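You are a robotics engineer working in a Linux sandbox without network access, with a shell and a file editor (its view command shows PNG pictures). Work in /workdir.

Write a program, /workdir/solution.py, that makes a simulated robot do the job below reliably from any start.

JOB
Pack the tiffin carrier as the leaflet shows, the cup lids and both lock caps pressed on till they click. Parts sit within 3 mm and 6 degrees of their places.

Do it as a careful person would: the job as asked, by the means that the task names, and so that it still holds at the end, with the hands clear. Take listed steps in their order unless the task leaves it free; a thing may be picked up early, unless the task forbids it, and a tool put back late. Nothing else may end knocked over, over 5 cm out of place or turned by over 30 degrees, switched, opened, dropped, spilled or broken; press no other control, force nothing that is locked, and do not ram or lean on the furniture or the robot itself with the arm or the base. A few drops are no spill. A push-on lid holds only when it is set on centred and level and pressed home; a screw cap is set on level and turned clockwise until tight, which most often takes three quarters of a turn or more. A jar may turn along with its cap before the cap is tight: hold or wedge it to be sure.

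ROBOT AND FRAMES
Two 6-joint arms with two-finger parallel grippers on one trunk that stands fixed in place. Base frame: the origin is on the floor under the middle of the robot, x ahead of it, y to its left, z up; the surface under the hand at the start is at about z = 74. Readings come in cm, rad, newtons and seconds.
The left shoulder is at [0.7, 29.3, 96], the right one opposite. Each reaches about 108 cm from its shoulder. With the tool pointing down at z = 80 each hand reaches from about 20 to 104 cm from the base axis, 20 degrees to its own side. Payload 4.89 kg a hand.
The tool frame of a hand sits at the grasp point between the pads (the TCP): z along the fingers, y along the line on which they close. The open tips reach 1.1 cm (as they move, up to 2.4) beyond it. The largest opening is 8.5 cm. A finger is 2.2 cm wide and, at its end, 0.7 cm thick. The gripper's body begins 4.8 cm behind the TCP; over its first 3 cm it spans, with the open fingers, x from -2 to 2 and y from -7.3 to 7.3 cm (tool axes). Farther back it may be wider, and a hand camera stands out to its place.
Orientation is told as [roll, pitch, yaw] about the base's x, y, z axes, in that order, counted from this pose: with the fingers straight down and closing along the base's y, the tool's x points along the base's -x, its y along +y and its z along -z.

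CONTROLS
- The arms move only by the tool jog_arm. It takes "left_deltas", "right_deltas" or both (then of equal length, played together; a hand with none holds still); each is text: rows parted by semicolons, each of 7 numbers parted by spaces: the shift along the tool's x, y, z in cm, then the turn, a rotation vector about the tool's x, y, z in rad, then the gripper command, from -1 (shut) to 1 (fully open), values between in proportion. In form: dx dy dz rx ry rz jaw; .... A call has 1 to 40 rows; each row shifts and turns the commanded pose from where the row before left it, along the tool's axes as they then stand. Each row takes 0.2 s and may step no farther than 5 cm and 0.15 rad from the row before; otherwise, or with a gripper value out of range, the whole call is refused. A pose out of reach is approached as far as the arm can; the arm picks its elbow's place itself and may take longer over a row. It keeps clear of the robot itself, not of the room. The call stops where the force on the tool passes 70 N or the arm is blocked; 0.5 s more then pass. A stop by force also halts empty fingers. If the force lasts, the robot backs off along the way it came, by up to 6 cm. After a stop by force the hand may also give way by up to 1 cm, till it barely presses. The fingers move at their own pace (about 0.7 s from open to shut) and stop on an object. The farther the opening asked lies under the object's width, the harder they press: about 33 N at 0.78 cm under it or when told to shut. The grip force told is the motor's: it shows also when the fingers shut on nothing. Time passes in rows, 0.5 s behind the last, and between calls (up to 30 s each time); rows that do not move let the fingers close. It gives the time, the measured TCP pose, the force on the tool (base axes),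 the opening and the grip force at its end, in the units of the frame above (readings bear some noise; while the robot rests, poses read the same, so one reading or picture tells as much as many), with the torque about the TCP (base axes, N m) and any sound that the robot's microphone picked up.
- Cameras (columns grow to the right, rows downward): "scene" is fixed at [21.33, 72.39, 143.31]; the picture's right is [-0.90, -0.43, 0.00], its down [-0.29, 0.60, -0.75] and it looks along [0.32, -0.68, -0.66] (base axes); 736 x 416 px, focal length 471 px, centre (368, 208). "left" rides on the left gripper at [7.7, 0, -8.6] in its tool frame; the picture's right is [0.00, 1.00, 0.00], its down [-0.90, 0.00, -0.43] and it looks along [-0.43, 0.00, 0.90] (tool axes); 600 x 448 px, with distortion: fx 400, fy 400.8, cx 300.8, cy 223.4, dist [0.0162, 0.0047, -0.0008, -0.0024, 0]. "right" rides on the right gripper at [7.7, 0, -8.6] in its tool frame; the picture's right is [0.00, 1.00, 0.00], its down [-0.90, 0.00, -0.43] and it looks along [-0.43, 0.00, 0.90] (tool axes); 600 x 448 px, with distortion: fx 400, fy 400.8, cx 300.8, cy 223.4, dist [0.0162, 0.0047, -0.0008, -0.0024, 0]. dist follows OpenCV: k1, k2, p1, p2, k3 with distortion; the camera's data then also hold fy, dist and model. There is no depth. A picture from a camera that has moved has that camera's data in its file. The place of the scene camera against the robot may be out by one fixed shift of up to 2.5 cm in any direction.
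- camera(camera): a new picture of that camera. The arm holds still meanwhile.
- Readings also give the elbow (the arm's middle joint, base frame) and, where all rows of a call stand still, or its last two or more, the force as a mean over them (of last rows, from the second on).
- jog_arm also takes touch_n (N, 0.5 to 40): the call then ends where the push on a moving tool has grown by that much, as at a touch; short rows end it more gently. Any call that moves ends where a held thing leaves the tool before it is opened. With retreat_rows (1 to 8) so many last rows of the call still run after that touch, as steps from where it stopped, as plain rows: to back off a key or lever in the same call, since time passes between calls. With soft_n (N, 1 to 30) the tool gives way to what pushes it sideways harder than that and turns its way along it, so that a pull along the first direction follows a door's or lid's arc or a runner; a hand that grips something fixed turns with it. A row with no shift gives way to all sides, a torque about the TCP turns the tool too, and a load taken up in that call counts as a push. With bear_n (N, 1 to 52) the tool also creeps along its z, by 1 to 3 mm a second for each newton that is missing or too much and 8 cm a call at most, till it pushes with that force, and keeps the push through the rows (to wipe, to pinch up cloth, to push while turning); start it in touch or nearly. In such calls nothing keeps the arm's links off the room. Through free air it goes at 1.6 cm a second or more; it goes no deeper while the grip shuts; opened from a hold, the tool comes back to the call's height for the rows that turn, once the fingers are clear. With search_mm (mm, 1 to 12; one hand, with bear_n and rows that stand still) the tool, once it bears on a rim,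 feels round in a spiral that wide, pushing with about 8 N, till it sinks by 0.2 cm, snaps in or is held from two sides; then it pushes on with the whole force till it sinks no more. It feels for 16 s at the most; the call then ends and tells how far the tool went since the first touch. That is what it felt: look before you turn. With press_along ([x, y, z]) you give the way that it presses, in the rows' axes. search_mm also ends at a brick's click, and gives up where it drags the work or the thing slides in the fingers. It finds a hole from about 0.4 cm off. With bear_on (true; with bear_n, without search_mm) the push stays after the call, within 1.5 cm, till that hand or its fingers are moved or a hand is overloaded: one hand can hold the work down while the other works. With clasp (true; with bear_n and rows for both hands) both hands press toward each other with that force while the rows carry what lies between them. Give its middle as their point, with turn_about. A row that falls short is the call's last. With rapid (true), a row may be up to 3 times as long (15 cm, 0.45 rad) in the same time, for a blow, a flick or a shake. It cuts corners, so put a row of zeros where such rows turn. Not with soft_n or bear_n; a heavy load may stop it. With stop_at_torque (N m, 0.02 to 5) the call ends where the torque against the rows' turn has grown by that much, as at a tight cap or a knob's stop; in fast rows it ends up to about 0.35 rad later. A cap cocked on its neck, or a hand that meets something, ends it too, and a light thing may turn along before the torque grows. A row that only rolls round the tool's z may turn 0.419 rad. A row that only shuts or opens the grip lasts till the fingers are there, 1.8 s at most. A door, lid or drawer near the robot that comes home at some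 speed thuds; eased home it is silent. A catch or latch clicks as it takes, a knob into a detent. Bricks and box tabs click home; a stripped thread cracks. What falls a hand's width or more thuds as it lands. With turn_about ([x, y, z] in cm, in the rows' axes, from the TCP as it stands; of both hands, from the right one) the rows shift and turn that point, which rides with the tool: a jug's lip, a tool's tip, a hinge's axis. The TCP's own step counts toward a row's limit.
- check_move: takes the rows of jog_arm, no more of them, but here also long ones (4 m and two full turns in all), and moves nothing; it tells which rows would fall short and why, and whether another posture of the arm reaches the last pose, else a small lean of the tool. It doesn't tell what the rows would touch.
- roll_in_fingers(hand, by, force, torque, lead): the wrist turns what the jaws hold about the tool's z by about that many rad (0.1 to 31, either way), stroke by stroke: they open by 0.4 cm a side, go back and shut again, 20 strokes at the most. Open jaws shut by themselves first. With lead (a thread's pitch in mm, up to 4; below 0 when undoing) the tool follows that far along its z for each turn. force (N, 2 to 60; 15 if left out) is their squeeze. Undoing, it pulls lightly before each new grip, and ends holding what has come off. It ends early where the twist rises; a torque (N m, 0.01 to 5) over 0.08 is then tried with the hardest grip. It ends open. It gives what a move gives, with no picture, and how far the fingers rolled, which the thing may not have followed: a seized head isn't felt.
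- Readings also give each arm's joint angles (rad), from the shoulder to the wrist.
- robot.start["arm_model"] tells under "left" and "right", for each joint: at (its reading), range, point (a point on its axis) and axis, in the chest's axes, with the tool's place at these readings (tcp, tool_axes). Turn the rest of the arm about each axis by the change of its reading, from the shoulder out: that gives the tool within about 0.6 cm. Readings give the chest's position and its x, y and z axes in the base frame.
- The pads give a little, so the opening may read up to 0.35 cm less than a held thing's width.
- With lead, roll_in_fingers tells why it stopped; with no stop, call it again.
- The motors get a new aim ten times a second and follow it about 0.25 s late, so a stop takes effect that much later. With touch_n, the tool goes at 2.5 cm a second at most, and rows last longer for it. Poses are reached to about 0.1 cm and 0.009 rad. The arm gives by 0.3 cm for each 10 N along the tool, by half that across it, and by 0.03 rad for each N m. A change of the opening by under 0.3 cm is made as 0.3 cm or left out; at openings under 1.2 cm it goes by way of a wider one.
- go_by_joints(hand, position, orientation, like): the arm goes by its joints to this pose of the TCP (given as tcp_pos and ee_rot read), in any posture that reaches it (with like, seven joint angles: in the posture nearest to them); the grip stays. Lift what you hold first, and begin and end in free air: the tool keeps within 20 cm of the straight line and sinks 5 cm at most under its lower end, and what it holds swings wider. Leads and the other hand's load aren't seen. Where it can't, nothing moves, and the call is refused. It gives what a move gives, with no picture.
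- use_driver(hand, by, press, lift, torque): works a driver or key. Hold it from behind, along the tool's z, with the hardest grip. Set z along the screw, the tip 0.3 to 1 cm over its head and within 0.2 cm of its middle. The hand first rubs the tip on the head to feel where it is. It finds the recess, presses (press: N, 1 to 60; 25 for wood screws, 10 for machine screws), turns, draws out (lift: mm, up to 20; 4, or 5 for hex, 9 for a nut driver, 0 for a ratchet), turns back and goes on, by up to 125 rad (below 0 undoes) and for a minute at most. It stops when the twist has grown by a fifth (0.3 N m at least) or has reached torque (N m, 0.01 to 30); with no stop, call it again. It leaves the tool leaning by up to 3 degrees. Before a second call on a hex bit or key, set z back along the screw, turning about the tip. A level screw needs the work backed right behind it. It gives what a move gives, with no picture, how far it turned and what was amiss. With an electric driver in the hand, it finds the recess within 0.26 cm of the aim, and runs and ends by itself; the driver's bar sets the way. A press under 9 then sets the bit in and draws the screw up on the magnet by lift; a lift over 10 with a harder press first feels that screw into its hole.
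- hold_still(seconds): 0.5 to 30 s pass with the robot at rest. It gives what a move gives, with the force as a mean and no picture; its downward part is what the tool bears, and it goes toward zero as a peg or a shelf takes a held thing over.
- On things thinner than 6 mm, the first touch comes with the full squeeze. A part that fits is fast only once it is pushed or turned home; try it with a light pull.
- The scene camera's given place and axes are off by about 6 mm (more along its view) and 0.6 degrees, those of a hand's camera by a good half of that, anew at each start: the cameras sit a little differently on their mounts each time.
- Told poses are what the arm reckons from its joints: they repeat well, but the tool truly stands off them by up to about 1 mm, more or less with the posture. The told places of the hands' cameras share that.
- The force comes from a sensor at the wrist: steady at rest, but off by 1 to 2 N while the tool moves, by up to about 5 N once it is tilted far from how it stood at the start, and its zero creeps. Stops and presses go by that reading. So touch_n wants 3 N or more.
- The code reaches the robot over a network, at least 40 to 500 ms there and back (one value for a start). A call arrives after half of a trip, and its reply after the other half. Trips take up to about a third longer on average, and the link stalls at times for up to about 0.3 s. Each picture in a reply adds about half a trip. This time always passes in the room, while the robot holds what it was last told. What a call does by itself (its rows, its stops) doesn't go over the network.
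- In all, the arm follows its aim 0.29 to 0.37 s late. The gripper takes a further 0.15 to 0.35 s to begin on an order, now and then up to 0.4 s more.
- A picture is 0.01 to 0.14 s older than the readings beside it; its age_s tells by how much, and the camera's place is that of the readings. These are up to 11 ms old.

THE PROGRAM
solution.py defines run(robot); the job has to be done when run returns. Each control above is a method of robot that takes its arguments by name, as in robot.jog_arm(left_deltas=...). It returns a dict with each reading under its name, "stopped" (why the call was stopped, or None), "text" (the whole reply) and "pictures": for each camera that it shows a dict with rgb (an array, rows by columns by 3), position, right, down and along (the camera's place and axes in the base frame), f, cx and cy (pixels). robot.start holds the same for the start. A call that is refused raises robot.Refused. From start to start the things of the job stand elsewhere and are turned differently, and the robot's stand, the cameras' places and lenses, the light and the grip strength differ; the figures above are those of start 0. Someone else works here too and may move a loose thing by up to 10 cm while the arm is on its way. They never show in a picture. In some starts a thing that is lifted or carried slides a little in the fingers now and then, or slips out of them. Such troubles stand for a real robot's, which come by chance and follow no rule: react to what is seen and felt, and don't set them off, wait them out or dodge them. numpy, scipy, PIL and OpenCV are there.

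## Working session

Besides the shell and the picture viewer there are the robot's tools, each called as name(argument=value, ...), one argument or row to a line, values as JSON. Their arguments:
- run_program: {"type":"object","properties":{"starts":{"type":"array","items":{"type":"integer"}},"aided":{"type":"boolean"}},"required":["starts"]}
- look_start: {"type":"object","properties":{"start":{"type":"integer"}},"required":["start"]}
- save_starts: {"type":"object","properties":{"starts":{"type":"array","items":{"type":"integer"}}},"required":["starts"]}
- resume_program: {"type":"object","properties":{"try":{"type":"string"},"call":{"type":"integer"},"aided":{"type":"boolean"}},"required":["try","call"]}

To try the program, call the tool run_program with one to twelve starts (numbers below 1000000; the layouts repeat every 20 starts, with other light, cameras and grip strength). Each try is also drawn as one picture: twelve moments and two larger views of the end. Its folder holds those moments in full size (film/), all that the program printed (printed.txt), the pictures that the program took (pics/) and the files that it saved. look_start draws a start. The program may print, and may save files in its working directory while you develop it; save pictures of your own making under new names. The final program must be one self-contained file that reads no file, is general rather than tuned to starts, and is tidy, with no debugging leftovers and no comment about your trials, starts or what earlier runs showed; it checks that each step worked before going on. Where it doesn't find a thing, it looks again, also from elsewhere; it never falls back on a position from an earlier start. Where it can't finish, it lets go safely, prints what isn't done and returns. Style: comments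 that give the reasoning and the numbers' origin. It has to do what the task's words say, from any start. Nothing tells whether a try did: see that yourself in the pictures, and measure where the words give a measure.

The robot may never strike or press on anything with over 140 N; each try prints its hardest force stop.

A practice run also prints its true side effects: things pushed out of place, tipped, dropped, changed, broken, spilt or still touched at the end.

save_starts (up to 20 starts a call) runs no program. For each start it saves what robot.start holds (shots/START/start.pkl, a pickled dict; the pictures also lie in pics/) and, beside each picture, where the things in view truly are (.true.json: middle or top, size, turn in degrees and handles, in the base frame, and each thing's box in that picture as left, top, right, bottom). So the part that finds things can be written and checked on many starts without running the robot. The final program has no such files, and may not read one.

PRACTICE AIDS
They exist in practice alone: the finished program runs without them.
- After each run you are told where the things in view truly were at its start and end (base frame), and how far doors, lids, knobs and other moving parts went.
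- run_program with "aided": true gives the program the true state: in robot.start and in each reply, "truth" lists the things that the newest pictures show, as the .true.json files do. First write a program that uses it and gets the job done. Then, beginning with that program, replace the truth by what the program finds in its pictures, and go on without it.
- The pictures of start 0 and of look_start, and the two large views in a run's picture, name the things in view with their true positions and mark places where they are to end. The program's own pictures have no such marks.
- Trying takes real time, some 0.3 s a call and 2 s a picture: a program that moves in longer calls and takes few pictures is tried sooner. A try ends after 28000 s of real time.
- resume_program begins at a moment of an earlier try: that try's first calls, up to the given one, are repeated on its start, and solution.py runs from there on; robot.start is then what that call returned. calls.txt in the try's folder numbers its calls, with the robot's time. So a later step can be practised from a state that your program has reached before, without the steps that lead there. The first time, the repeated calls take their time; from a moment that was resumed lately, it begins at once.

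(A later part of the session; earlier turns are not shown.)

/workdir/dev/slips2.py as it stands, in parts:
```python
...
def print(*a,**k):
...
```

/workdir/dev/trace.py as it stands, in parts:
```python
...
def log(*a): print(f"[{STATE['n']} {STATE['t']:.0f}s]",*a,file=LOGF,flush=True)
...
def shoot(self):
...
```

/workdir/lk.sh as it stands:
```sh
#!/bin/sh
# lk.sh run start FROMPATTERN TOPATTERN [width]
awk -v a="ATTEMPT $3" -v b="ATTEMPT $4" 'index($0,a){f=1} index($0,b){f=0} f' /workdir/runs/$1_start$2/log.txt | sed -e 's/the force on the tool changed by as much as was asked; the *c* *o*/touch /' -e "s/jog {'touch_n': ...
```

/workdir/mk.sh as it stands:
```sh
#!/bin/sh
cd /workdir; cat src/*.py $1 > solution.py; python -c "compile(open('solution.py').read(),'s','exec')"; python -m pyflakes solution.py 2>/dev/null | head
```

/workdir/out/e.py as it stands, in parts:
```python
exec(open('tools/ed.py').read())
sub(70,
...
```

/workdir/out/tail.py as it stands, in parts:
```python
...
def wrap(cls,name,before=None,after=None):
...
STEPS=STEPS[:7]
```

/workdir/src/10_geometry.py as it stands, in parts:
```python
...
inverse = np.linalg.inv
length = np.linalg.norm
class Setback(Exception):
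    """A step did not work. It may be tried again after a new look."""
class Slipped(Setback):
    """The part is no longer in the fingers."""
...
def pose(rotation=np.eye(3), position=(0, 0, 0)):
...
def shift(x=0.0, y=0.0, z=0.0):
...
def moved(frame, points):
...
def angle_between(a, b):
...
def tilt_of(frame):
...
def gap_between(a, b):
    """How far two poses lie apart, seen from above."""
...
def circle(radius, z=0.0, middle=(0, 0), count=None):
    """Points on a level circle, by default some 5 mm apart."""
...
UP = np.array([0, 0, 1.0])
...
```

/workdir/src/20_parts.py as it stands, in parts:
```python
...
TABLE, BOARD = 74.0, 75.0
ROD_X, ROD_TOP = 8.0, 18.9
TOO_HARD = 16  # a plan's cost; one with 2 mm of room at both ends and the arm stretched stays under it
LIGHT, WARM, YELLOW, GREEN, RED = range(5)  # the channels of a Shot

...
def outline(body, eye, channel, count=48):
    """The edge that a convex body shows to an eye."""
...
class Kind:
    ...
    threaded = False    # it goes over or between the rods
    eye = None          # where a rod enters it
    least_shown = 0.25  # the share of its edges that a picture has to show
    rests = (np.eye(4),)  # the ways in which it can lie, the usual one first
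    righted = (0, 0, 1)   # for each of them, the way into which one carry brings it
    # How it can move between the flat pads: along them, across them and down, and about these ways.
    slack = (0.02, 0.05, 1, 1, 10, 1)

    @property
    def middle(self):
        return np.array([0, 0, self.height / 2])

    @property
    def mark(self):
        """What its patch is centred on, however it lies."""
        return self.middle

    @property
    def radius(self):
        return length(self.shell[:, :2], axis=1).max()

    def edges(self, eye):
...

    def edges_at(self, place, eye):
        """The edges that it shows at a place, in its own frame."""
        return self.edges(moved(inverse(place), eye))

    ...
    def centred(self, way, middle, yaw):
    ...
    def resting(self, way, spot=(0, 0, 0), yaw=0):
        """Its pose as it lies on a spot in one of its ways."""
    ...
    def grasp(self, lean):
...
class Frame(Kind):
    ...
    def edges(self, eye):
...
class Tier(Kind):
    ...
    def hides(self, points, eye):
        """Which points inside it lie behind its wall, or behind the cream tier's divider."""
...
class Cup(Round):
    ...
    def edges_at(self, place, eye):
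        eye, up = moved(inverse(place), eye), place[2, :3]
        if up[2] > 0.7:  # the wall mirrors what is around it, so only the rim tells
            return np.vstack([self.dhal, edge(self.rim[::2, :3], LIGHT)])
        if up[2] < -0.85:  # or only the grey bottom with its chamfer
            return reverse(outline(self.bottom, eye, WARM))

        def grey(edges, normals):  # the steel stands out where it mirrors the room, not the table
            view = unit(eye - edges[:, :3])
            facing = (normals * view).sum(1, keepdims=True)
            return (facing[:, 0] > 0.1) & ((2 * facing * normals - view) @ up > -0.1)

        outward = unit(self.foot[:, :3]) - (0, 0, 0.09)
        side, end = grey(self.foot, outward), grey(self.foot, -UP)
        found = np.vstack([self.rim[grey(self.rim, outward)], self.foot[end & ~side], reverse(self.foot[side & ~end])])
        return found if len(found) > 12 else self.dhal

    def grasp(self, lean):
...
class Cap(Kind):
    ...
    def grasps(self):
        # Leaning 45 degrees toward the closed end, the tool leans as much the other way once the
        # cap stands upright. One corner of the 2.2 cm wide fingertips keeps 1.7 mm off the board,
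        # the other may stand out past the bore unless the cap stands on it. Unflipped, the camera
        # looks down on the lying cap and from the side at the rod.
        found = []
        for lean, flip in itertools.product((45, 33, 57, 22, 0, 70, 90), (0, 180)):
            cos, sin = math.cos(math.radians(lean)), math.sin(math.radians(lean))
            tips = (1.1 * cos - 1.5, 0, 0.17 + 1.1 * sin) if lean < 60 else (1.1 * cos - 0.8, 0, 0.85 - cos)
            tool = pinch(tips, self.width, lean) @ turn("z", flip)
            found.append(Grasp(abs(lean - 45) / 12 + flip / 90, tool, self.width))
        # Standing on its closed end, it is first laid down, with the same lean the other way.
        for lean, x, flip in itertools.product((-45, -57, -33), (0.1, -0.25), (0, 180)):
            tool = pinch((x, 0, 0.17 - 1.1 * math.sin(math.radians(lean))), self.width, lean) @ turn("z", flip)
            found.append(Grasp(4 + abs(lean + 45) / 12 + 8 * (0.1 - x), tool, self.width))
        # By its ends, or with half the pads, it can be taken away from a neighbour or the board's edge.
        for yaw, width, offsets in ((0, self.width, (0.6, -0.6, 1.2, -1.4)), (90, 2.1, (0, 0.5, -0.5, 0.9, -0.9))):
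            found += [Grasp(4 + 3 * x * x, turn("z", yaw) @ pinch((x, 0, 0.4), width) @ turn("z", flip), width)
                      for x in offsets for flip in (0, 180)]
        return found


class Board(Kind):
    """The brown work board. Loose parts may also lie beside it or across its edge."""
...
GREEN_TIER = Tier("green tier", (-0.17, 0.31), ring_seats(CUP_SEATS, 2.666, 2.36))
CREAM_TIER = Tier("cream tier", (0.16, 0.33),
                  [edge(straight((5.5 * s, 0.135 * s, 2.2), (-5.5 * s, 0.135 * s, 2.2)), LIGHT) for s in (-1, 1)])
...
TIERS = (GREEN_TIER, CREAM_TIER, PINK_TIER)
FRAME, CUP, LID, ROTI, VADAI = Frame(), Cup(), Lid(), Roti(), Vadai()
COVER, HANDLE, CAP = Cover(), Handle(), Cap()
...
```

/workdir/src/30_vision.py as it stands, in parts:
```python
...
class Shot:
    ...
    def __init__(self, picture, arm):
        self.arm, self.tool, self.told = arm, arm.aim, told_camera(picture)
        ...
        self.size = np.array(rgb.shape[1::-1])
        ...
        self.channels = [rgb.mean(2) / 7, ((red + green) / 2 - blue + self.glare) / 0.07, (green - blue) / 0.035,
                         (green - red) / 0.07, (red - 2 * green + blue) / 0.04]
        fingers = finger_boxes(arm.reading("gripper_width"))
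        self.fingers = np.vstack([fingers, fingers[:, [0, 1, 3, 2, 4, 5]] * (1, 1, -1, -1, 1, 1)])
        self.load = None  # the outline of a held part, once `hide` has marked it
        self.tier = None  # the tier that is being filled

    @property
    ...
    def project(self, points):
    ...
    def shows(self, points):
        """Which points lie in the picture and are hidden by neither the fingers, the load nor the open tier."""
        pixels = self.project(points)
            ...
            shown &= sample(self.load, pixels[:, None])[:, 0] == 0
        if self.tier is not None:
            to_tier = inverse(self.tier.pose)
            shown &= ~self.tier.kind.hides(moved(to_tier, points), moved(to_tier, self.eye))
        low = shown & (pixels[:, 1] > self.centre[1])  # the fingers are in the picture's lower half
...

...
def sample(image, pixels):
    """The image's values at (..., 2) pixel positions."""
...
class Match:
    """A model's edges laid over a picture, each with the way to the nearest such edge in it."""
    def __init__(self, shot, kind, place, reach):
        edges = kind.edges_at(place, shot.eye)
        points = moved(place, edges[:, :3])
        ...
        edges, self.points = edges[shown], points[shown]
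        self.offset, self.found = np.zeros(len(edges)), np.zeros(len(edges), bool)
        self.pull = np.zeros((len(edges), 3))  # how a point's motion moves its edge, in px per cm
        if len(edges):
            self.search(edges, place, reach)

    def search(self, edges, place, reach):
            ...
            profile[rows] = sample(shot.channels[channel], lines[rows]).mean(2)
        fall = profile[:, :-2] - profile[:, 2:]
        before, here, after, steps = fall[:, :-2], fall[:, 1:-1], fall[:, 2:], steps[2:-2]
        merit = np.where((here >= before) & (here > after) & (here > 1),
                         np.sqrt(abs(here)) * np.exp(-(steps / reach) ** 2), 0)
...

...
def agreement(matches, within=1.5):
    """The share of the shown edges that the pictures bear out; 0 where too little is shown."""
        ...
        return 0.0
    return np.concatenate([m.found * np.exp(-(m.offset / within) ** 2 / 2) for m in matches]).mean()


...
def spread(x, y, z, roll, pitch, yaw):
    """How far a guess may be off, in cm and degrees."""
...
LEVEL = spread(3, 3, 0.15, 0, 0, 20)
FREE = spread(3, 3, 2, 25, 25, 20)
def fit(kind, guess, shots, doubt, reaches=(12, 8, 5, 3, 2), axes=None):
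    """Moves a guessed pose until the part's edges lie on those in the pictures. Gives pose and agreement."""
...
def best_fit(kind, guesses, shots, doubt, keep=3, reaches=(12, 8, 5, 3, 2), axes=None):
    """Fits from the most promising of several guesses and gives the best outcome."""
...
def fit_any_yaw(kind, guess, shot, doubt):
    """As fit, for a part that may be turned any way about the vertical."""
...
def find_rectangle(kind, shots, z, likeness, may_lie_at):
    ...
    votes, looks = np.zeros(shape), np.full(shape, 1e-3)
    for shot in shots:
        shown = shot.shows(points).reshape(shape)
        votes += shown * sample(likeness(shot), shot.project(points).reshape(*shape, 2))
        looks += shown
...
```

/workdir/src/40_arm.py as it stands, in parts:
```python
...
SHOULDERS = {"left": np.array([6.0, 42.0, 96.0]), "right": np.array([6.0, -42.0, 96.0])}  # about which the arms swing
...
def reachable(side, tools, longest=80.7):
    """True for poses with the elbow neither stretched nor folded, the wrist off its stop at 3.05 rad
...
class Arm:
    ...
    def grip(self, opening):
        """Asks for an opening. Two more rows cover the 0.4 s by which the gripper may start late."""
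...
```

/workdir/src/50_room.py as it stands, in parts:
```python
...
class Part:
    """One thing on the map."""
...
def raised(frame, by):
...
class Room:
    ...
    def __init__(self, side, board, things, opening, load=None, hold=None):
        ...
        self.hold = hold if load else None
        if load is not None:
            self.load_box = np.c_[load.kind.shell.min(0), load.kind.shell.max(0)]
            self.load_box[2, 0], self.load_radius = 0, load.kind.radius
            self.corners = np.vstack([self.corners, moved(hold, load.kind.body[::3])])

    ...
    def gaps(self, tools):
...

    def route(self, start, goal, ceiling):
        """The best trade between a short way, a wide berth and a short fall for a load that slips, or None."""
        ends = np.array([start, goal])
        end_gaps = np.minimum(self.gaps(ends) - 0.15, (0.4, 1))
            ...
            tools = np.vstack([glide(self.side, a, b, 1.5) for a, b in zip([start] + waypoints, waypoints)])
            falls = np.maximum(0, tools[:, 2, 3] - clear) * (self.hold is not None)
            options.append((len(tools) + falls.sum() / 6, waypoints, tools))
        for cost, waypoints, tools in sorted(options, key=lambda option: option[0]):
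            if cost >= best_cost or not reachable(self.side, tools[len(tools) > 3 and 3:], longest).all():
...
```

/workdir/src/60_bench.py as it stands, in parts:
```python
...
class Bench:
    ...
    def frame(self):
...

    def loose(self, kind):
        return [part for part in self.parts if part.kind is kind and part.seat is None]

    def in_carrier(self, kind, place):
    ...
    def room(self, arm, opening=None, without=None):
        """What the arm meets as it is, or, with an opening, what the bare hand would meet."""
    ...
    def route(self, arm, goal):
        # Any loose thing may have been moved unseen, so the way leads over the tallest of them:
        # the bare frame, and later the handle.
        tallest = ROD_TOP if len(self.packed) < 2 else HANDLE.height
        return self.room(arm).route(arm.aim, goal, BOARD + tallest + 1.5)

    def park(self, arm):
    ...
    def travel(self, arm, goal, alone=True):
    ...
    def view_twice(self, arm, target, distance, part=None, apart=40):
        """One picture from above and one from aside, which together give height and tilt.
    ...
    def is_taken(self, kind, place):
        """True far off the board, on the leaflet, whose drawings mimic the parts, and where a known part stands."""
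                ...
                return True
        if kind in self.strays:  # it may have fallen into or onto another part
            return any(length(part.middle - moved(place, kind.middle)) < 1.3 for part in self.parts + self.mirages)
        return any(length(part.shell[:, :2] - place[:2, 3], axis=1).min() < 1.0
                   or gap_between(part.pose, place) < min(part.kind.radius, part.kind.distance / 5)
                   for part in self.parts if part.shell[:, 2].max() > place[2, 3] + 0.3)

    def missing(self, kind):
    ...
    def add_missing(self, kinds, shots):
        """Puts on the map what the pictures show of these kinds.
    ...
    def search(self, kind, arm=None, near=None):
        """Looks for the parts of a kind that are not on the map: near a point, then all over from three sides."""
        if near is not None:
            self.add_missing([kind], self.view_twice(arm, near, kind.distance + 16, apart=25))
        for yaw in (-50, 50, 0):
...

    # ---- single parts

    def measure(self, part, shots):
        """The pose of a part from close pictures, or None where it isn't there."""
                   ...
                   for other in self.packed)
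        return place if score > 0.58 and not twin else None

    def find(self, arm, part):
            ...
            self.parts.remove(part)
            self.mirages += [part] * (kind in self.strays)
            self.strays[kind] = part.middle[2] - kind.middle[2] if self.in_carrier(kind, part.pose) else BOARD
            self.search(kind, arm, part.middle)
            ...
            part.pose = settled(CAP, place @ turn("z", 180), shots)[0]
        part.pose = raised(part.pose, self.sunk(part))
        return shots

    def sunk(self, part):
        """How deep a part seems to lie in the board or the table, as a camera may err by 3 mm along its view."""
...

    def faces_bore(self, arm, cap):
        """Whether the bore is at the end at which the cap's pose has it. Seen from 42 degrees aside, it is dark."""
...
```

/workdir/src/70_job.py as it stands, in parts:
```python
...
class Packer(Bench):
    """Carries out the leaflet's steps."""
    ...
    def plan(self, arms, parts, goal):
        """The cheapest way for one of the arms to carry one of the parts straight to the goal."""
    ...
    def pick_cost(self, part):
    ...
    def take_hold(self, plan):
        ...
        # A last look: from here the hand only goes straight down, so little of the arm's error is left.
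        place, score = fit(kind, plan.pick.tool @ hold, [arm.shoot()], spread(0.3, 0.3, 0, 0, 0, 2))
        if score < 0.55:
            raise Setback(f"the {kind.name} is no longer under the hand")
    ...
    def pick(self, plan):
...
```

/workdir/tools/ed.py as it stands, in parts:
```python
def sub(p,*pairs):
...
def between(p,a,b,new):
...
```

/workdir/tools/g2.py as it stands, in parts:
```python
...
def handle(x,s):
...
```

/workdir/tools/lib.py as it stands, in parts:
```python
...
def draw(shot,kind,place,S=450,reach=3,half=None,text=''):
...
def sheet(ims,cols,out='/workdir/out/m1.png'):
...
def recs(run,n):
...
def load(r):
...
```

```bash
cd /workdir; export OMP_NUM_THREADS=1; cat tools/v6.py; cat tools/fe.py; python tools/fe.py 041 042 | grep -E "dhal|roti|vadai"; ./lk.sh 043 309 vadai cover 170 | sed -n '28,62p' | grep -v holds
```

```text
import re,glob,sys,numpy as np
np.set_printoptions(suppress=True,precision=2,linewidth=200)
for run in sys.argv[2:]:
  rows=[]
  for f in sorted(glob.glob(f'runs/{run}_start*/log.txt')):
    cur=None;kind=''
    for l in open(f):
        if 'ATTEMPT' in l: kind=l;cur=None
        if sys.argv[1] not in kind: continue
        m=re.search(r'carry (\w+) cost ([\d.]+).*lean (\d+),(\d+) to \[(.*)\]',l)
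        if m: cur=dict(f=f[14:17],side=m[1],lean=int(m[4]),to=np.array(m[5].split(),float),seat='-2.5' in kind,d=np.zeros(3));continue
        if cur is None: continue
        m=re.search(r'carrier sc.* d \[(.*?)\]',l)
        if m and 'm' not in cur: cur['d']+=np.array(m[1].split(),float)
        m=re.search(r'measure.*? \[(.*?)\] sc ([\d.]+) tilt (\d+)',l)
        if m and 'm' not in cur: cur['m']=np.array(m[1].split(),float);cur['tilt']=int(m[3])
        m=re.search(r'sits (\w+) \[(.*?)\]',l)
        if m and cur['to'][2]>76.5 and cur['tilt']<3: cur['s']=np.array(m[2].split(),float);rows.append(cur);cur=None
  for first in(True,False):
    r=[x for x in rows if x['seat']==first]
    if r: s=np.array([x['s'] for x in r]);print(run,'first' if first else 'second',len(r),'mean',s.mean(0),'sd',s.std(0))
  if run=='041':
    for x in rows: print(x['f'],x['side'],x['lean'],x['to'][:2],x['s'][:2],(x['m']-x['to']-x['d'])[:2])
# true errors of packed parts against the frame and against their tier, at the last sight of each kind
import sys,glob,pickle,os,numpy as np,itertools,math
SE={'dhal':([(0,-3.29),(0,3.29)],'green',78.3),'roti':([(0,-2.47),(0,2.47)],'cream',83.1),'vadai':(list(itertools.product((-2.61,2.61),repeat=2)),'pink',87.3),'green':([(0,0)],'frame',78.9),'cream':([(0,0)],'frame',83.6),'pink':([(0,0)],'frame',88.3),'cover':([(0,0)],'frame',92),'handle':([(0,0)],'frame',94.2)}
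out={k:[] for k in SE}
for run in sys.argv[1:]:
  for d in sorted(glob.glob(f'/workdir/runs/{run}_start*')):
    R=pickle.load(open(d+'/rec.pkl','rb'))['rec']
    for k,(seats,host,z) in SE.items():
        for r in R[::-1]:
            g=lambda n:[t for t in r['truth'] if n in t['name']]
            F,H=g('frame'),g(host)
            if not(F and H) or r['load']: continue
            P=[t for t in g(k) if abs(t['centre'][2]-z)<.3 and math.dist(t['centre'][:2],F[0]['centre'][:2])<6]
            if len(P)<len(seats): continue
            for t in P:
                e=[]
                for ref in(F[0],H[0]):
                    a=math.radians(ref['yaw']);Rm=np.array([[math.cos(a),-math.sin(a)],[math.sin(a),math.cos(a)]]);l=Rm.T@(np.array(t['centre'][:2])-ref['centre'][:2]);e.append(np.linalg.norm(np.array(seats)-l,axis=1).min())
                out[k].append((*e,os.path.basename(d).replace('_start','/')))
            break
for k,v in out.items():
    a=np.array([x[:2] for x in v]);print(k,len(v),'frame mean %.2f'%a[:,0].mean(),np.round(np.sort(a[:,0])[-6:],2),'host mean %.2f'%a[:,1].mean(),np.round(np.sort(a[:,1])[-6:],2),[x[2] for x in v if x[0]>.28])
dhal 48 frame mean 0.13 [0.21 0.21 0.22 0.23 0.23 0.28] host mean 0.08 [0.14 0.15 0.15 0.16 0.17 0.19] []
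roti 48 frame mean 0.13 [0.24 0.24 0.24 0.25 0.3  0.34] host mean 0.12 [0.2  0.21 0.23 0.23 0.24 0.33] ['041/276', '041/277']
vadai 96 frame mean 0.12 [0.22 0.23 0.24 0.24 0.25 0.3 ] host mean 0.12 [0.21 0.22 0.23 0.23 0.24 0.27] ['042/295']
[388 1009s] ATTEMPT vadai [2.61 -2.61 11.2]
[392 1024s] measure vadai [52.47 -29.54 75.24] sc 0.89 tilt 0 err[-0.03 -0.04 -0.06] tilt 0/8
[392 1024s] carry left cost 5.3 g0.5 pick 1.1/5.55 put 3.7/4.85 lean 6,6 to [78.38 10.8 86.56]
[424 1075s] hold [-0. 0.03 -0.03][0. -0. -0.] sc 0.75 was err[0.01 -0.06 -0.01] tilt 0/6 now err[0. -0.03 0.02] tilt 0/6
[424 1075s] picked w 4.03 gf 0.4
[427 1086s] hold [-0. 0.02 -0.05][-0. -0. -0.] sc 0.68 was err[0.04 0.01 0.02] tilt 0/6 now err[0.05 0.02 0.07] tilt 0/6
[427 1086s] carrier sc 0.82 n 49 d [0.03 -0. 0.] -0.2 err[0.03 0.01 0.06] tilt 0/0 dyaw -0.8
[437 1110s] measure vadai [78.44 10.6 87.2] sc 0.82 tilt 0 err[-0.06 -0.1 -0.1] tilt 0/0
[437 1110s] carrier sc 0.88 n 143 d [0.01 -0.02 0.01] 0.1 err[0.04 -0. 0.07] tilt 0/0 dyaw -0.7
[437 1110s] sits True [0.03 -0.15 -0.11]
[437 1110s] ATTEMPT vadai [2.61 2.61 11.2]
[441 1124s] measure vadai [53.72 7.85 75.7] sc 0.93 tilt 44 err[0.02 -0.05 -0.] tilt 44/43
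[441 1124s] carry left cost 5.7 g1.0 pick 0.9/5.55 put 3.8/4.85 lean 32,12 to [78.48 15.99 86.57]
[473 1173s] hold [-0.02 0.01 -0.02][0. -0. 0.] sc 0.66 was err[-0.01 -0.06 -0.] tilt 44/42 now err[-0.01 -0.05 0.02] tilt 44/42
[473 1173s] picked w 4.03 gf 0.7
[476 1188s] hold [-0.04 0. 0.15][0. 0. 0.] sc 0.86 was err[0. -0.02 0.03] tilt 0/3 now err[-0. -0.03 -0.12] tilt 0/3
[476 1188s] carrier sc 0.75 n 50 d [0.02 0.02 -0.] -0.2 err[0.05 0.02 0.07] tilt 0/0 dyaw -0.9
[487 1219s] measure vadai [78.67 16.02 87.19] sc 0.90 tilt 13 err[-0.03 -0.08 -0.11] tilt 13/0
[487 1219s] carrier sc 0.86 n 158 d [-0.06 -0.02 -0.] 0.1 err[-0.01 -0. 0.06] tilt 0/0 dyaw -0.8
[487 1219s] sits True [0.23 0.06 -0.12]
[487 1219s] ATTEMPT vadai [-2.61 -2.61 11.2]
[492 1239s] measure vadai [72.96 10.72 87.21] sc 0.84 tilt 0 err[-0.04 -0.08 -0.09] tilt 0/0
[492 1239s] carrier sc 0.92 n 126 d [0.02 -0.03 0.] 0.0 err[0.02 -0.03 0.07] tilt 0/0 dyaw -0.8
[492 1239s] sits False [-0.21 -0.08 -0.11]
[492 1239s] carry left cost 10.5 g6.0 pick 4.0/5.55 put 0.6/4.85 lean 12,12 to [73.17 10.81 86.57]
```

```bash
cd /workdir; export OMP_NUM_THREADS=1; cat > tools/z2.py <<'EOF'
exec(open('/workdir/tools/lib.py').read())
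R=recs('043',305)
P=CUP.resting(2,(74.9,18.2,75.5))
ims=[];n=0
for r in R:
    if r['n']<100: continue
    s=load(r)
    if s.shows(moved(P,CUP.body)).mean()<.9: continue
    b=s.bench;s.tier=b.loose(CREAM_TIER)[0]
    p,sc=fit(CUP,P,[s],spread(.3,.3,.1,0,0,0),(5,3,2))
    print(r['n'],'%.2f'%sc,(p-P)[:3,3],'dist %.0f'%length(s.eye-P[:3,3]),'ang %.0f'%angle_between(s.eye-P[:3,3],UP),sample(s.colours,s.project(moved(P,[(0,0,0)])))[0],np.median(sample(s.colours,s.project(moved(P,circle(3,0)))),0))
    ims.append(draw(s,CUP,p,S=300,half=400*4/length(s.eye-P[:3,3]),text=str(r['n'])));n+=1
    if n>=10: break
sheet(ims,5)
b=load(R[40]).bench
r=[r for r in R if r['n']==114][0];b=load(r).bench
for q in b.loose(CUP): b.parts.remove(q)
q=Part(CUP,P);b.parts.append(q);print('pick cost',b.pick_cost(q), moved(inverse(b.loose(CREAM_TIER)[0].pose),q.middle))
EOF
python tools/z2.py
```

```text
104 0.28 [0.02 0.24 0.01] dist 18 ang 22 [  0.06   0.03 132.89] [ 0.08  0.1  91.11]
106 0.22 [0.   0.03 0.  ] dist 22 ang 59 [ 0.03 -0.05 87.55] [ 0.21  0.4  71.58]
108 0.23 [0.03 0.24 0.01] dist 22 ang 18 [ 0.06  0.03 96.29] [ 0.08  0.1  76.55]
110 0.17 [-0.01  0.06  0.01] dist 25 ang 46 [  0.05   0.05 151.61] [ 0.09  0.14 73.07]
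112 0.23 [-0.01  0.22  0.  ] dist 33 ang 11 [  0.06   0.03 135.6 ] [ 0.08  0.11 85.24]
114 0.03 [-0.03  0.08  0.01] dist 35 ang 30 [  0.05   0.03 159.69] [ 0.09  0.12 89.01]
135 0.00 [0. 0. 0.] dist 33 ang 28 [  0.03   0.04 141.49] [  0.06   0.07 116.65]
137 0.00 [0. 0. 0.] dist 33 ang 42 [  0.04   0.03 176.1 ] [  0.07   0.09 102.01]
141 0.09 [ 0.03 -0.04  0.01] dist 38 ang 73 [  0.06   0.06 147.83] [  0.08   0.1  108.21]
160 0.00 [0. 0. 0.] dist 28 ang 56 [  0.05   0.04 126.36] [ 0.08  0.1  83.  ]
pick cost 5.435304924998764 [-1.36  3.98  2.06]
```

View /workdir/out/m1.png

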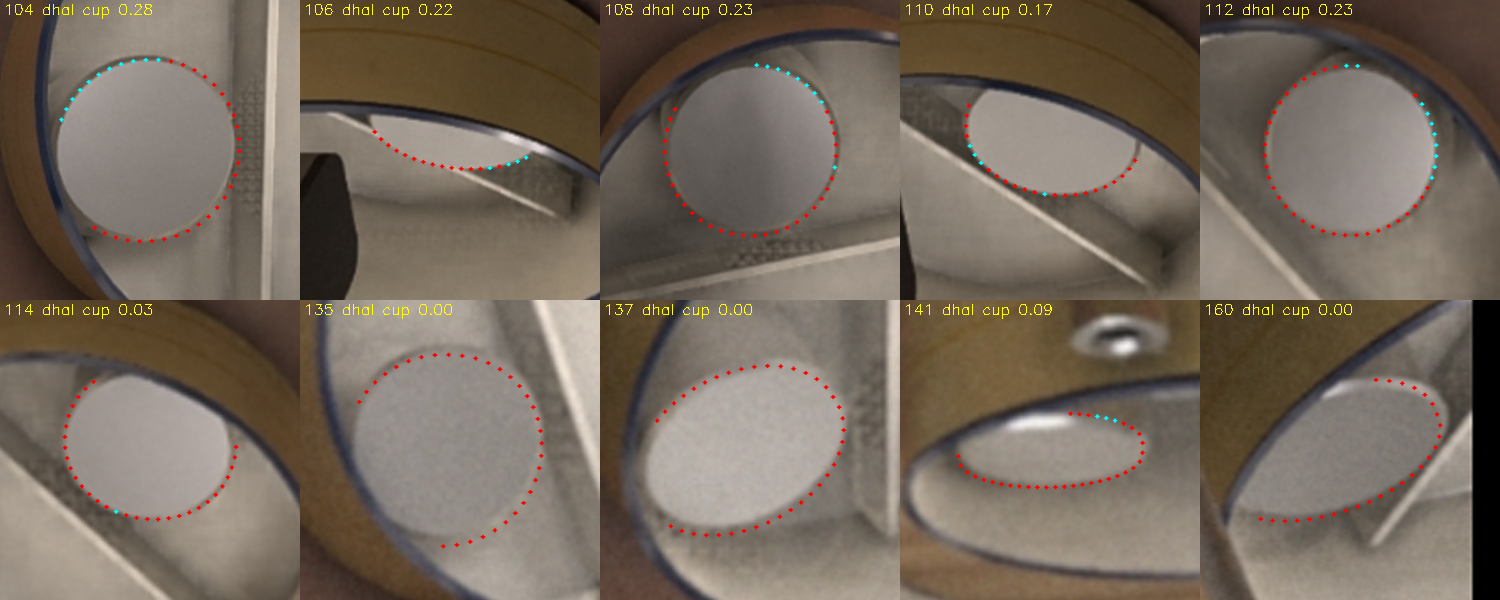

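```bash
cd /workdir; export OMP_NUM_THREADS=1; cp -r src bak/src_043; cat tools/ed.py; cat > out/e1.py <<'EOF'
exec(open('tools/ed.py').read())
sub(20,("LIGHT, WARM, YELLOW, GREEN, RED = range(5)  # the channels of a Shot",
"LIGHT, WARM, YELLOW, GREEN, RED, EITHER = range(6)  # the channels of a Shot; the last is light, up or down"),
('''    def edges_at(self, place, eye):
        """The edges that it shows at a place, in its own frame."""''','''    def edges_at(self, place, eye, in_tier):
        """The edges that it shows at a place, in its own frame."""'''),
('''    def edges_at(self, place, eye):
        eye, up''','''    def edges_at(self, place, eye, in_tier):
        eye, up'''),
('''        if up[2] < -0.85:  # or only the grey bottom with its chamfer
''','''        if in_tier:  # grey on grey, it shows only by some step in brightness
            return outline(self.bottom if up[2] < -0.85 else self.body, eye, EITHER)
        if up[2] < -0.85:  # or only the grey bottom with its chamfer
'''))
sub(30,("(red - 2 * green + blue) / 0.04]\n","(red - 2 * green + blue) / 0.04, rgb.mean(2) / 7]\n"),
("        self.tier = None  # the tier that is being filled\n","        self.tiers = []   # those in which the part in question may lie\n"),
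("neither the fingers, the load nor the open tier.","neither the fingers, the load nor a tier."),
('''        if self.tier is not None:
            to_tier = inverse(self.tier.pose)
            shown &= ~self.tier.kind.hides(''','''        for tier in self.tiers:
            to_tier = inverse(tier.pose)
            shown &= ~tier.kind.hides('''),
("kind.edges_at(place, shot.eye)","kind.edges_at(place, shot.eye, any(gap_between(place, tier.pose) < 6.5 for tier in shot.tiers))"),
('''        fall = profile[:, :-2] - profile[:, 2:]
''','''        fall = profile[:, :-2] - profile[:, 2:]
        fall = np.where(edges[:, 6:] == EITHER, abs(fall), fall)
'''))
sub(50,('''        if load is not None:
''','''        if load is not None:
            self.seen_from_above = KDTree(self.points[:, :2])
'''),
('''    def route(self, start, goal, ceiling):
        """The best trade between a short way, a wide berth and a short fall for a load that slips, or None."""
''','''    def harm(self, tools, clear):
        """A cost for what a load could come to on this way: a long fall, onto something or off the board."""
        if self.hold is None:
            return 0
        spots = (tools @ self.hold)[:, :3, 3]
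        over_things = self.seen_from_above.query(spots[:, :2])[0] < self.load_radius + 1
        off_board = (abs(moved(self.to_board, spots)[:, :2]) > Board.bounds[-1, :2]).any(1)
        return (np.maximum(0, tools[:, 2, 3] - clear) / 6 + 2 * (over_things | off_board)).sum()

    def route(self, start, goal, ceiling):
        """The best trade between a short way, a wide berth and little harm from a load that slips, or None."""
'''),
('''            falls = np.maximum(0, tools[:, 2, 3] - clear) * (self.hold is not None)
            options.append((len(tools) + falls.sum() / 6, waypoints, tools))
''','''            options.append((len(tools) + self.harm(tools, clear), waypoints, tools))
'''))
sub(60,('''    def loose(self, kind):
''','''    @property
    def open_tiers(self):
        return [part for part in self.parts if part.kind in TIERS and (part.seat is None or part is self.top_tier)]

    def loose(self, kind):
'''),
('''        # Any loose thing may have been moved unseen, so the way leads over the tallest of them:
        # the bare frame, and later the handle.
        tallest = ROD_TOP if len(self.packed) < 2 else HANDLE.height
''','''        # Any loose thing may have been moved unseen, so the way leads over the tallest of them:
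        # the bare frame, then the handle, and in the end a cap on its end.
        handle_is_off = any(part.kind is HANDLE for part in self.packed + [arm.load] if part)
        tallest = ROD_TOP if len(self.packed) < 2 else 2.1 if handle_is_off else HANDLE.height
'''),
('''        if near is not None:
            self.add_missing([kind], self.view_twice''','''        if near is not None and self.missing(kind):
            self.add_missing([kind], self.view_twice'''),
('''    # ---- single parts

''','''    def look_into_tiers(self, arm):
        """Looks for a cup that has tumbled into a tier. No colour gives it away there, so every place is tried."""
        spots = [(x, y, 0.5) for x, y in itertools.product(np.linspace(-4, 4, 9), repeat=2) if math.hypot(x, y) < 4.3]
        lies = [(0, 0), (2, 0)] + [(1, yaw) for yaw in range(0, 360, 30)]
        for tier in self.open_tiers:
            near_arm = min(self.arms, key=lambda other: length(tier.middle - SHOULDERS[other.side]))
            shots = self.amid_tiers(CUP, self.view_twice(near_arm, tier.middle, 24, apart=22))
            guesses = [tier.pose @ CUP.resting(way, spot, yaw) for spot in spots for way, yaw in lies]
            guesses = [guess for guess in guesses if not self.is_taken(CUP, guess)]
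            place, score = best_fit(CUP, guesses, shots, spread(1, 1, 0.3, 8, 8, 20), 12)
            if score > 0.65 and not self.is_taken(CUP, place):
                self.parts.append(Part(CUP, place))
                return

    # ---- single parts

    def amid_tiers(self, kind, shots):
        """Tells pictures of the tiers whose walls may hide such a part."""
        for shot in shots:
            shot.tiers = [] if kind.threaded else self.open_tiers
        return shots

'''),
('''        for shot in shots:
            shot.tier = None if kind.threaded else self.top_tier
        place, score = fit(kind, part.pose, shots, FREE, reaches)''','''        place, score = fit(kind, part.pose, self.amid_tiers(kind, shots), FREE, reaches)'''),
('''            self.mirages += [part] * (kind in self.strays)
''','''            if kind in self.strays:
                self.mirages.append(part)
                if kind is CUP:
                    self.look_into_tiers()
'''),
("def look_into_tiers(self, arm):","def look_into_tiers(self):"),
("near_arm = min(self.arms, key=lambda other: length(tier.middle - SHOULDERS[other.side]))","arm = self.arms[int(tier.pose[1, 3] < 0)]"),
("self.view_twice(near_arm,","self.view_twice(arm,"))
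sub(70,('''        place, score = fit(kind, plan.pick.tool @ hold, [arm.shoot()], spread(0.3, 0.3, 0, 0, 0, 2))
''','''        shots = self.amid_tiers(kind, [arm.shoot()])
        place, score = fit(kind, plan.pick.tool @ hold, shots, spread(0.3, 0.3, 0, 0, 0, 2))
'''))
EOF
python out/e1.py; ./mk.sh dev/trace.py; cat > tools/z3.py <<'EOF'
exec(open('/workdir/tools/lib.py').read())
R={r['n']:r for r in recs('043',305)}
def tryit(pair,tier,label):
    shots=[load(R[n]) for n in pair];b=shots[0].bench;b.strays[CUP]=75
    for q in b.loose(CUP): b.parts.remove(q)
    t=[p for p in b.parts if p.kind is tier][0];b.amid_tiers(CUP,shots)
    spots = [(x, y, 0.5) for x, y in itertools.product(np.linspace(-4, 4, 9), repeat=2) if math.hypot(x, y) < 4.3]
    lies = [(0, 0), (2, 0)] + [(1, yaw) for yaw in range(0, 360, 30)]
    t0=time.time();g=[t.pose @ CUP.resting(way, spot, yaw) for spot in spots for way, yaw in lies];g=[x for x in g if not b.is_taken(CUP,x)]
    p,sc=best_fit(CUP,g,shots,spread(1,1,.3,8,8,20),12)
    print(label,pair,'%.2f'%sc,moved(p,CUP.middle),'%.0f'%tilt_of(p),'%.1fs'%(time.time()-t0))
    return [draw(s,CUP,p,S=300,half=70) for s in shots]
ims=[]
for pair in((104,108),(108,110),(112,114),(135,137)): ims+=tryit(pair,CREAM_TIER,'cream')
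for pair in((104,108),(112,114),(135,137),(188,190)): ims+=tryit(pair,GREEN_TIER,'green')
sheet(ims,8)
EOF
python tools/z3.py
```

```text
def sub(p,*pairs):
    p='/workdir/src/'+[f for f in __import__('os').listdir('/workdir/src') if f.startswith(str(p))][0]
    s=open(p).read()
    for a,b in pairs:
        assert s.count(a)==1,(p,a,s.count(a))
        s=s.replace(a,b)
    open(p,'w').write(s)
def between(p,a,b,new):
    p='/workdir/src/'+[f for f in __import__('os').listdir('/workdir/src') if f.startswith(str(p))][0]
    s=open(p).read();i=s.index(a);j=s.index(b,i);open(p,'w').write(s[:i]+new+s[j:])
cream (104, 108) 0.84 [75.   18.46 76.7 ] 173 1.3s
cream (108, 110) 0.79 [74.85 18.41 76.82] 176 1.3s
cream (112, 114) 0.93 [74.95 18.37 76.86] 176 1.3s
cream (135, 137) 0.80 [74.59 18.23 77.06] 177 1.1s
green (104, 108) 0.73 [66.77  3.68 79.01] 69 1.0s
green (112, 114) 0.72 [67.08  3.72 78.74] 97 1.2s
green (135, 137) 0.71 [73.15  3.55 76.95] 169 1.2s
green (188, 190) 0.65 [66.53  3.32 77.25] 175 1.1s
```

```bash
cd /workdir; export OMP_NUM_THREADS=1; cat > out/e2.py <<'EOF'
exec(open('tools/ed.py').read())
sub(30,('''        self.offset, self.found = np.zeros(len(edges)), np.zeros(len(edges), bool)
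''','''        self.offset, self.found = np.zeros(len(edges)), np.zeros(len(edges), bool)
        self.worth = np.where(edges[:, 6] == EITHER, 0.8, 1)  # a step of either sign is more easily met by chance
'''),
("[m.found * np.exp(","[m.worth * m.found * np.exp("))
between(60,'''        for tier in self.open_tiers:
            arm = self.arms''','''    # ---- single parts''','''        found = []
        for tier in self.open_tiers:
            shots = self.view_twice(self.arms[int(tier.pose[1, 3] < 0)], tier.middle, 24, apart=22)
            guesses = [tier.pose @ CUP.resting(way, spot, yaw) for spot in spots for way, yaw in lies]
            guesses = [guess for guess in guesses if not self.is_taken(CUP, guess)]
            found.append(best_fit(CUP, guesses, self.amid_tiers(CUP, shots), spread(1, 1, 0.3, 8, 8, 20), 12))
        place, score = max(found, key=lambda result: result[1])
        if score > 0.6 and not self.is_taken(CUP, place):  # an empty ring seat scores up to 0.58
            self.parts.append(Part(CUP, place))

''')
EOF
python out/e2.py; ./mk.sh dev/trace.py; cat > tools/z4.py <<'EOF'
# replay cup measures in the carrier, with the either-sign alternatives forced
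exec(open('/workdir/tools/lib.py').read())
import re
out=[]
for d in sorted(glob.glob('/workdir/runs/04[123]_start*')):
    run,n=os.path.basename(d).split('_start');R=recs(run,int(n));by={r['n']:i for i,r in enumerate(R)}
    for l in open(d+'/log.txt'):
        m=re.match(r'\[(\d+) .*measure dhal cup \[(.*?)\] sc ([\d.]+)',l)
        if not m or float(m[2].split()[2])<77.5: continue
        i=by[int(m[1])];shots=[load(R[i-1]),load(R[i])];b=shots[1].bench;mid=np.array(m[2].split(),float)
        q=min(b.loose(CUP),key=lambda p:length(p.middle-mid));b.amid_tiers(CUP,shots)
        p,sc=fit(CUP,q.pose,shots,FREE,(24,14,8,5,3,2))
        g=[]
        for way in(1,2):
            rough=[fit(CUP,CUP.centred(way,mid,0),shots,spread(3,3,2,0,0,0),(24,14,8))[0],CUP.resting(way,(*mid[:2],BOARD),0)]
            g+=[fit_any_yaw(CUP,x,shots[0],LEVEL)[0] for x in rough]
        pp,s2=best_fit(CUP,g,shots,FREE,len(g),(14,8,5,3,2))
        out.append((round(sc,2),round(s2,2),round(tilt_of(pp)),run+'/'+n))
print(len(out),sorted(out,key=lambda o:o[0]-o[1])[:10]);print(sorted(o[0] for o in out)[:10],sorted(o[1] for o in out)[-10:])
EOF
timeout 550 python tools/z4.py
```

```text
71 [(np.float64(0.74), np.float64(0.62), 168, '042/277'), (np.float64(0.82), np.float64(0.64), 174, '041/276'), (np.float64(0.83), np.float64(0.64), 169, '042/266'), (np.float64(0.81), np.float64(0.62), 170, '042/295'), (np.float64(0.78), np.float64(0.59), 179, '043/304'), (np.float64(0.83), np.float64(0.63), 175, '042/293'), (np.float64(0.79), np.float64(0.59), 168, '041/267'), (np.float64(0.82), np.float64(0.61), 178, '041/269'), (np.float64(0.8), np.float64(0.59), 172, '041/276'), (np.float64(0.82), np.float64(0.6), 171, '042/299')]
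[np.float64(0.74), np.float64(0.78), np.float64(0.79), np.float64(0.8), np.float64(0.81), np.float64(0.81), np.float64(0.82), np.float64(0.82), np.float64(0.82), np.float64(0.83)] [np.float64(0.63), np.float64(0.63), np.float64(0.63), np.float64(0.63), np.float64(0.63), np.float64(0.64), np.float64(0.64), np.float64(0.65), np.float64(0.66), np.float64(0.66)]
```

```bash
cd /workdir; export OMP_NUM_THREADS=1; cat > tools/z5.py <<'EOF'
# ghosts: measure a cup at the empty ring seat
exec(open('/workdir/tools/lib.py').read())
import re
out=[]
for d in sorted(glob.glob('/workdir/runs/04[23]_start*')):
    run,n=os.path.basename(d).split('_start');R=recs(run,int(n));by={r['n']:i for i,r in enumerate(R)}
    for l in open(d+'/log.txt'):
        m=re.match(r'\[(\d+) .*measure dhal cup \[(.*?)\] sc ([\d.]+)',l)
        if not m or float(m[2].split()[2])<77.5: continue
        i=by[int(m[1])];shots=[load(R[i-1]),load(R[i])];b=shots[1].bench
        q=Part(CUP,b.frame.pose@shift(0,3.29,1.8))
        a=agreement;S=[]
        p=b.measure(q,shots)
        if p is not None: out.append((round(float(agreement([Match(s,CUP,p,3) for s in shots])),2),round(tilt_of(p)),round(float(moved(p,CUP.body)[:,2].min()-q.pose[2,3]),1),run+'/'+n))
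        else: out.append(None)
        break
print(len(out),[o for o in out if o])
EOF
timeout 550 python tools/z5.py
```

```text
24 [(0.61, 180, -1.4, '042/262'), (0.6, 154, -2.6, '042/277'), (0.59, 153, -1.3, '042/291'), (0.61, 157, -2.2, '042/293'), (0.58, 154, -2.7, '042/294'), (0.62, 150, -1.4, '043/301'), (0.6, 180, -1.2, '043/303'), (0.59, 158, -1.4, '043/304'), (0.62, 167, -1.9, '043/307'), (0.62, 157, -2.6, '043/308'), (0.63, 156, -2.7, '043/316'), (0.6, 158, -2.6, '043/317')]
```

```bash
cd /workdir; export OMP_NUM_THREADS=1; cat > out/e3.py <<'EOF'
exec(open('tools/ed.py').read())
between(60,'''    def sunk(self, part):''','''    def faces_bore''','''    def sunk(self, kind, place):
        """How deep a part would lie in the table, the board or a tier's floor."""
        points = moved(place, kind.body)
        over_board = (abs(moved(inverse(self.board.pose), points)[:, :2]) < np.divide(Board.size, 2) - 0.4).all(1)
        depths = [np.where(over_board, BOARD, TABLE) - points[:, 2]]
        depths += [0.5 - moved(inverse(tier.pose), points)[:, 2] for tier in self.open_tiers
                   if not kind.threaded and gap_between(place, tier.pose) < 6.5]
        return np.max(depths)

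''')
sub(60,("        part.pose = raised(part.pose, self.sunk(part))\n","        part.pose = raised(part.pose, np.clip(self.sunk(kind, part.pose), 0, 0.3))  # a camera may err by 3 mm in depth\n"),
("        return place if score > 0.58 and not twin else None\n","        # An empty ring seat passes for an upturned cup, but for one that lies over 1 cm too deep.\n        return place if score > 0.58 and not twin and self.sunk(kind, place) < 0.8 else None\n"),
("if score > 0.6 and not self.is_taken(CUP, place):  # an empty ring seat scores up to 0.58","if score > 0.6 and not self.is_taken(CUP, place):  # an empty tier scores up to 0.58"))
EOF
python out/e3.py; ./mk.sh dev/trace.py; timeout 550 python tools/z5.py; grep -h "measure" runs/04[123]_start*/log.txt | python -c "
import sys,re,collections
import numpy as np
z=collections.defaultdict(list)
for l in sys.stdin:
    m=re.search(r'measure ([a-z ]+) \[.*err\[(.*?)\]',l)
    if m: z[m[1]].append(float(m[2].split()[2]))
for k,v in z.items(): print(k,len(v),np.sort(v)[:3])
"; sed -n 95,100p runs/043_start305/calls.txt | cut -c1-100
```

```text
24 []
green tier 73 [-0.19 -0.18 -0.17]
dhal cup 158 [-0.33 -0.27 -0.24]
cup lid 158 [-0.39 -0.38 -0.38]
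cream tier 74 [-0.18 -0.18 -0.15]
roti parcel 195 [-0.19 -0.18 -0.17]
pink tier 71 [-0.15 -0.15 -0.14]
vadai 400 [-0.36 -0.33 -0.31]
cover 73 [-0.23 -0.13 -0.1 ]
handle 73 [-0.16 -0.12 -0.1 ]
lock cap 21 [-17.63 -17.38  -0.07]
95 277.6 s jog_arm
96 279.7 s jog_arm
97 282.6 s jog_arm
98 289.1 s jog_arm
99 291.0 s jog_arm
100 293.2 s jog_arm
```

```bash
cd /workdir; cat > dev/intier.py <<'EOF'

# ---- injected drops onto a tier's rim (after trace.py); KS and LAST are set before
INJ=dict(rng=None,seen=set())
_pick2=Packer.pick
def pick2(self,plan):
    rng=INJ['rng']=INJ['rng'] or np.random.default_rng(int(abs(self.arms[0].mount[0,3])*1e7+abs(self.arms[1].correction[0,3])*1e7)%1000000)
    _pick2(self,plan);arm=plan.arm;kind=plan.part.kind;key=len(self.packed)
    goal=plan.put.tool@inverse(plan.grasp.tool)
    if key in INJ['seen'] or kind.name not in KS or not self.in_carrier(kind,goal): return
    INJ['seen'].add(key)
    for _ in range(20):
        tier=self.top_tier if rng.random()<.7 else self.open_tiers[rng.integers(len(self.open_tiers))]
        a=rng.uniform(0,6.28);r=rng.uniform(4.3,6.0);spot=tier.pose[:3,3]+(r*np.cos(a),r*np.sin(a),5.2+rng.uniform(2,6))
        tool=shift(*(spot-goal[:3,3]))@plan.put.tool
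        if self.room(arm).gaps(tool[None])[0]>1 and reachable(arm.side,tool[None])[0] and self.route(arm,tool): break
    else: return
    self.travel(arm,tool);load=arm.load;arm.load=None;arm.grip(arm.width+1.2);arm.load=load
    log('=== DROP',kind.name,'over',tier.kind.name,moved(inverse(tier.pose),spot))
    raise Slipped(f'(test) {kind.name} dropped')
Packer.pick=pick2
STEPS_ALL=STEPS
_fill=Packer.fill
def fill2(self,kind,seat):
    if kind.name==LAST: raise Setback('(test ends)')
    _fill(self,kind,seat)
Packer.fill=fill2
wrap(Packer,'look_into_tiers',None,lambda s,r,x: log(' looked into tiers',[p.middle for p in s.loose(CUP)]))
_print=print
def print(*a,**k):
    if k: _print(*a,**k)
    elif not str(a[0]).startswith('Trying'): _print(str(a[0])[:70])
EOF
(cat dev/trace.py; echo "KS=('dhal cup','cup lid');LAST='cream tier'"; cat dev/intier.py) > out/tail.py; ./mk.sh out/tail.py
```

```text
(no output)
```

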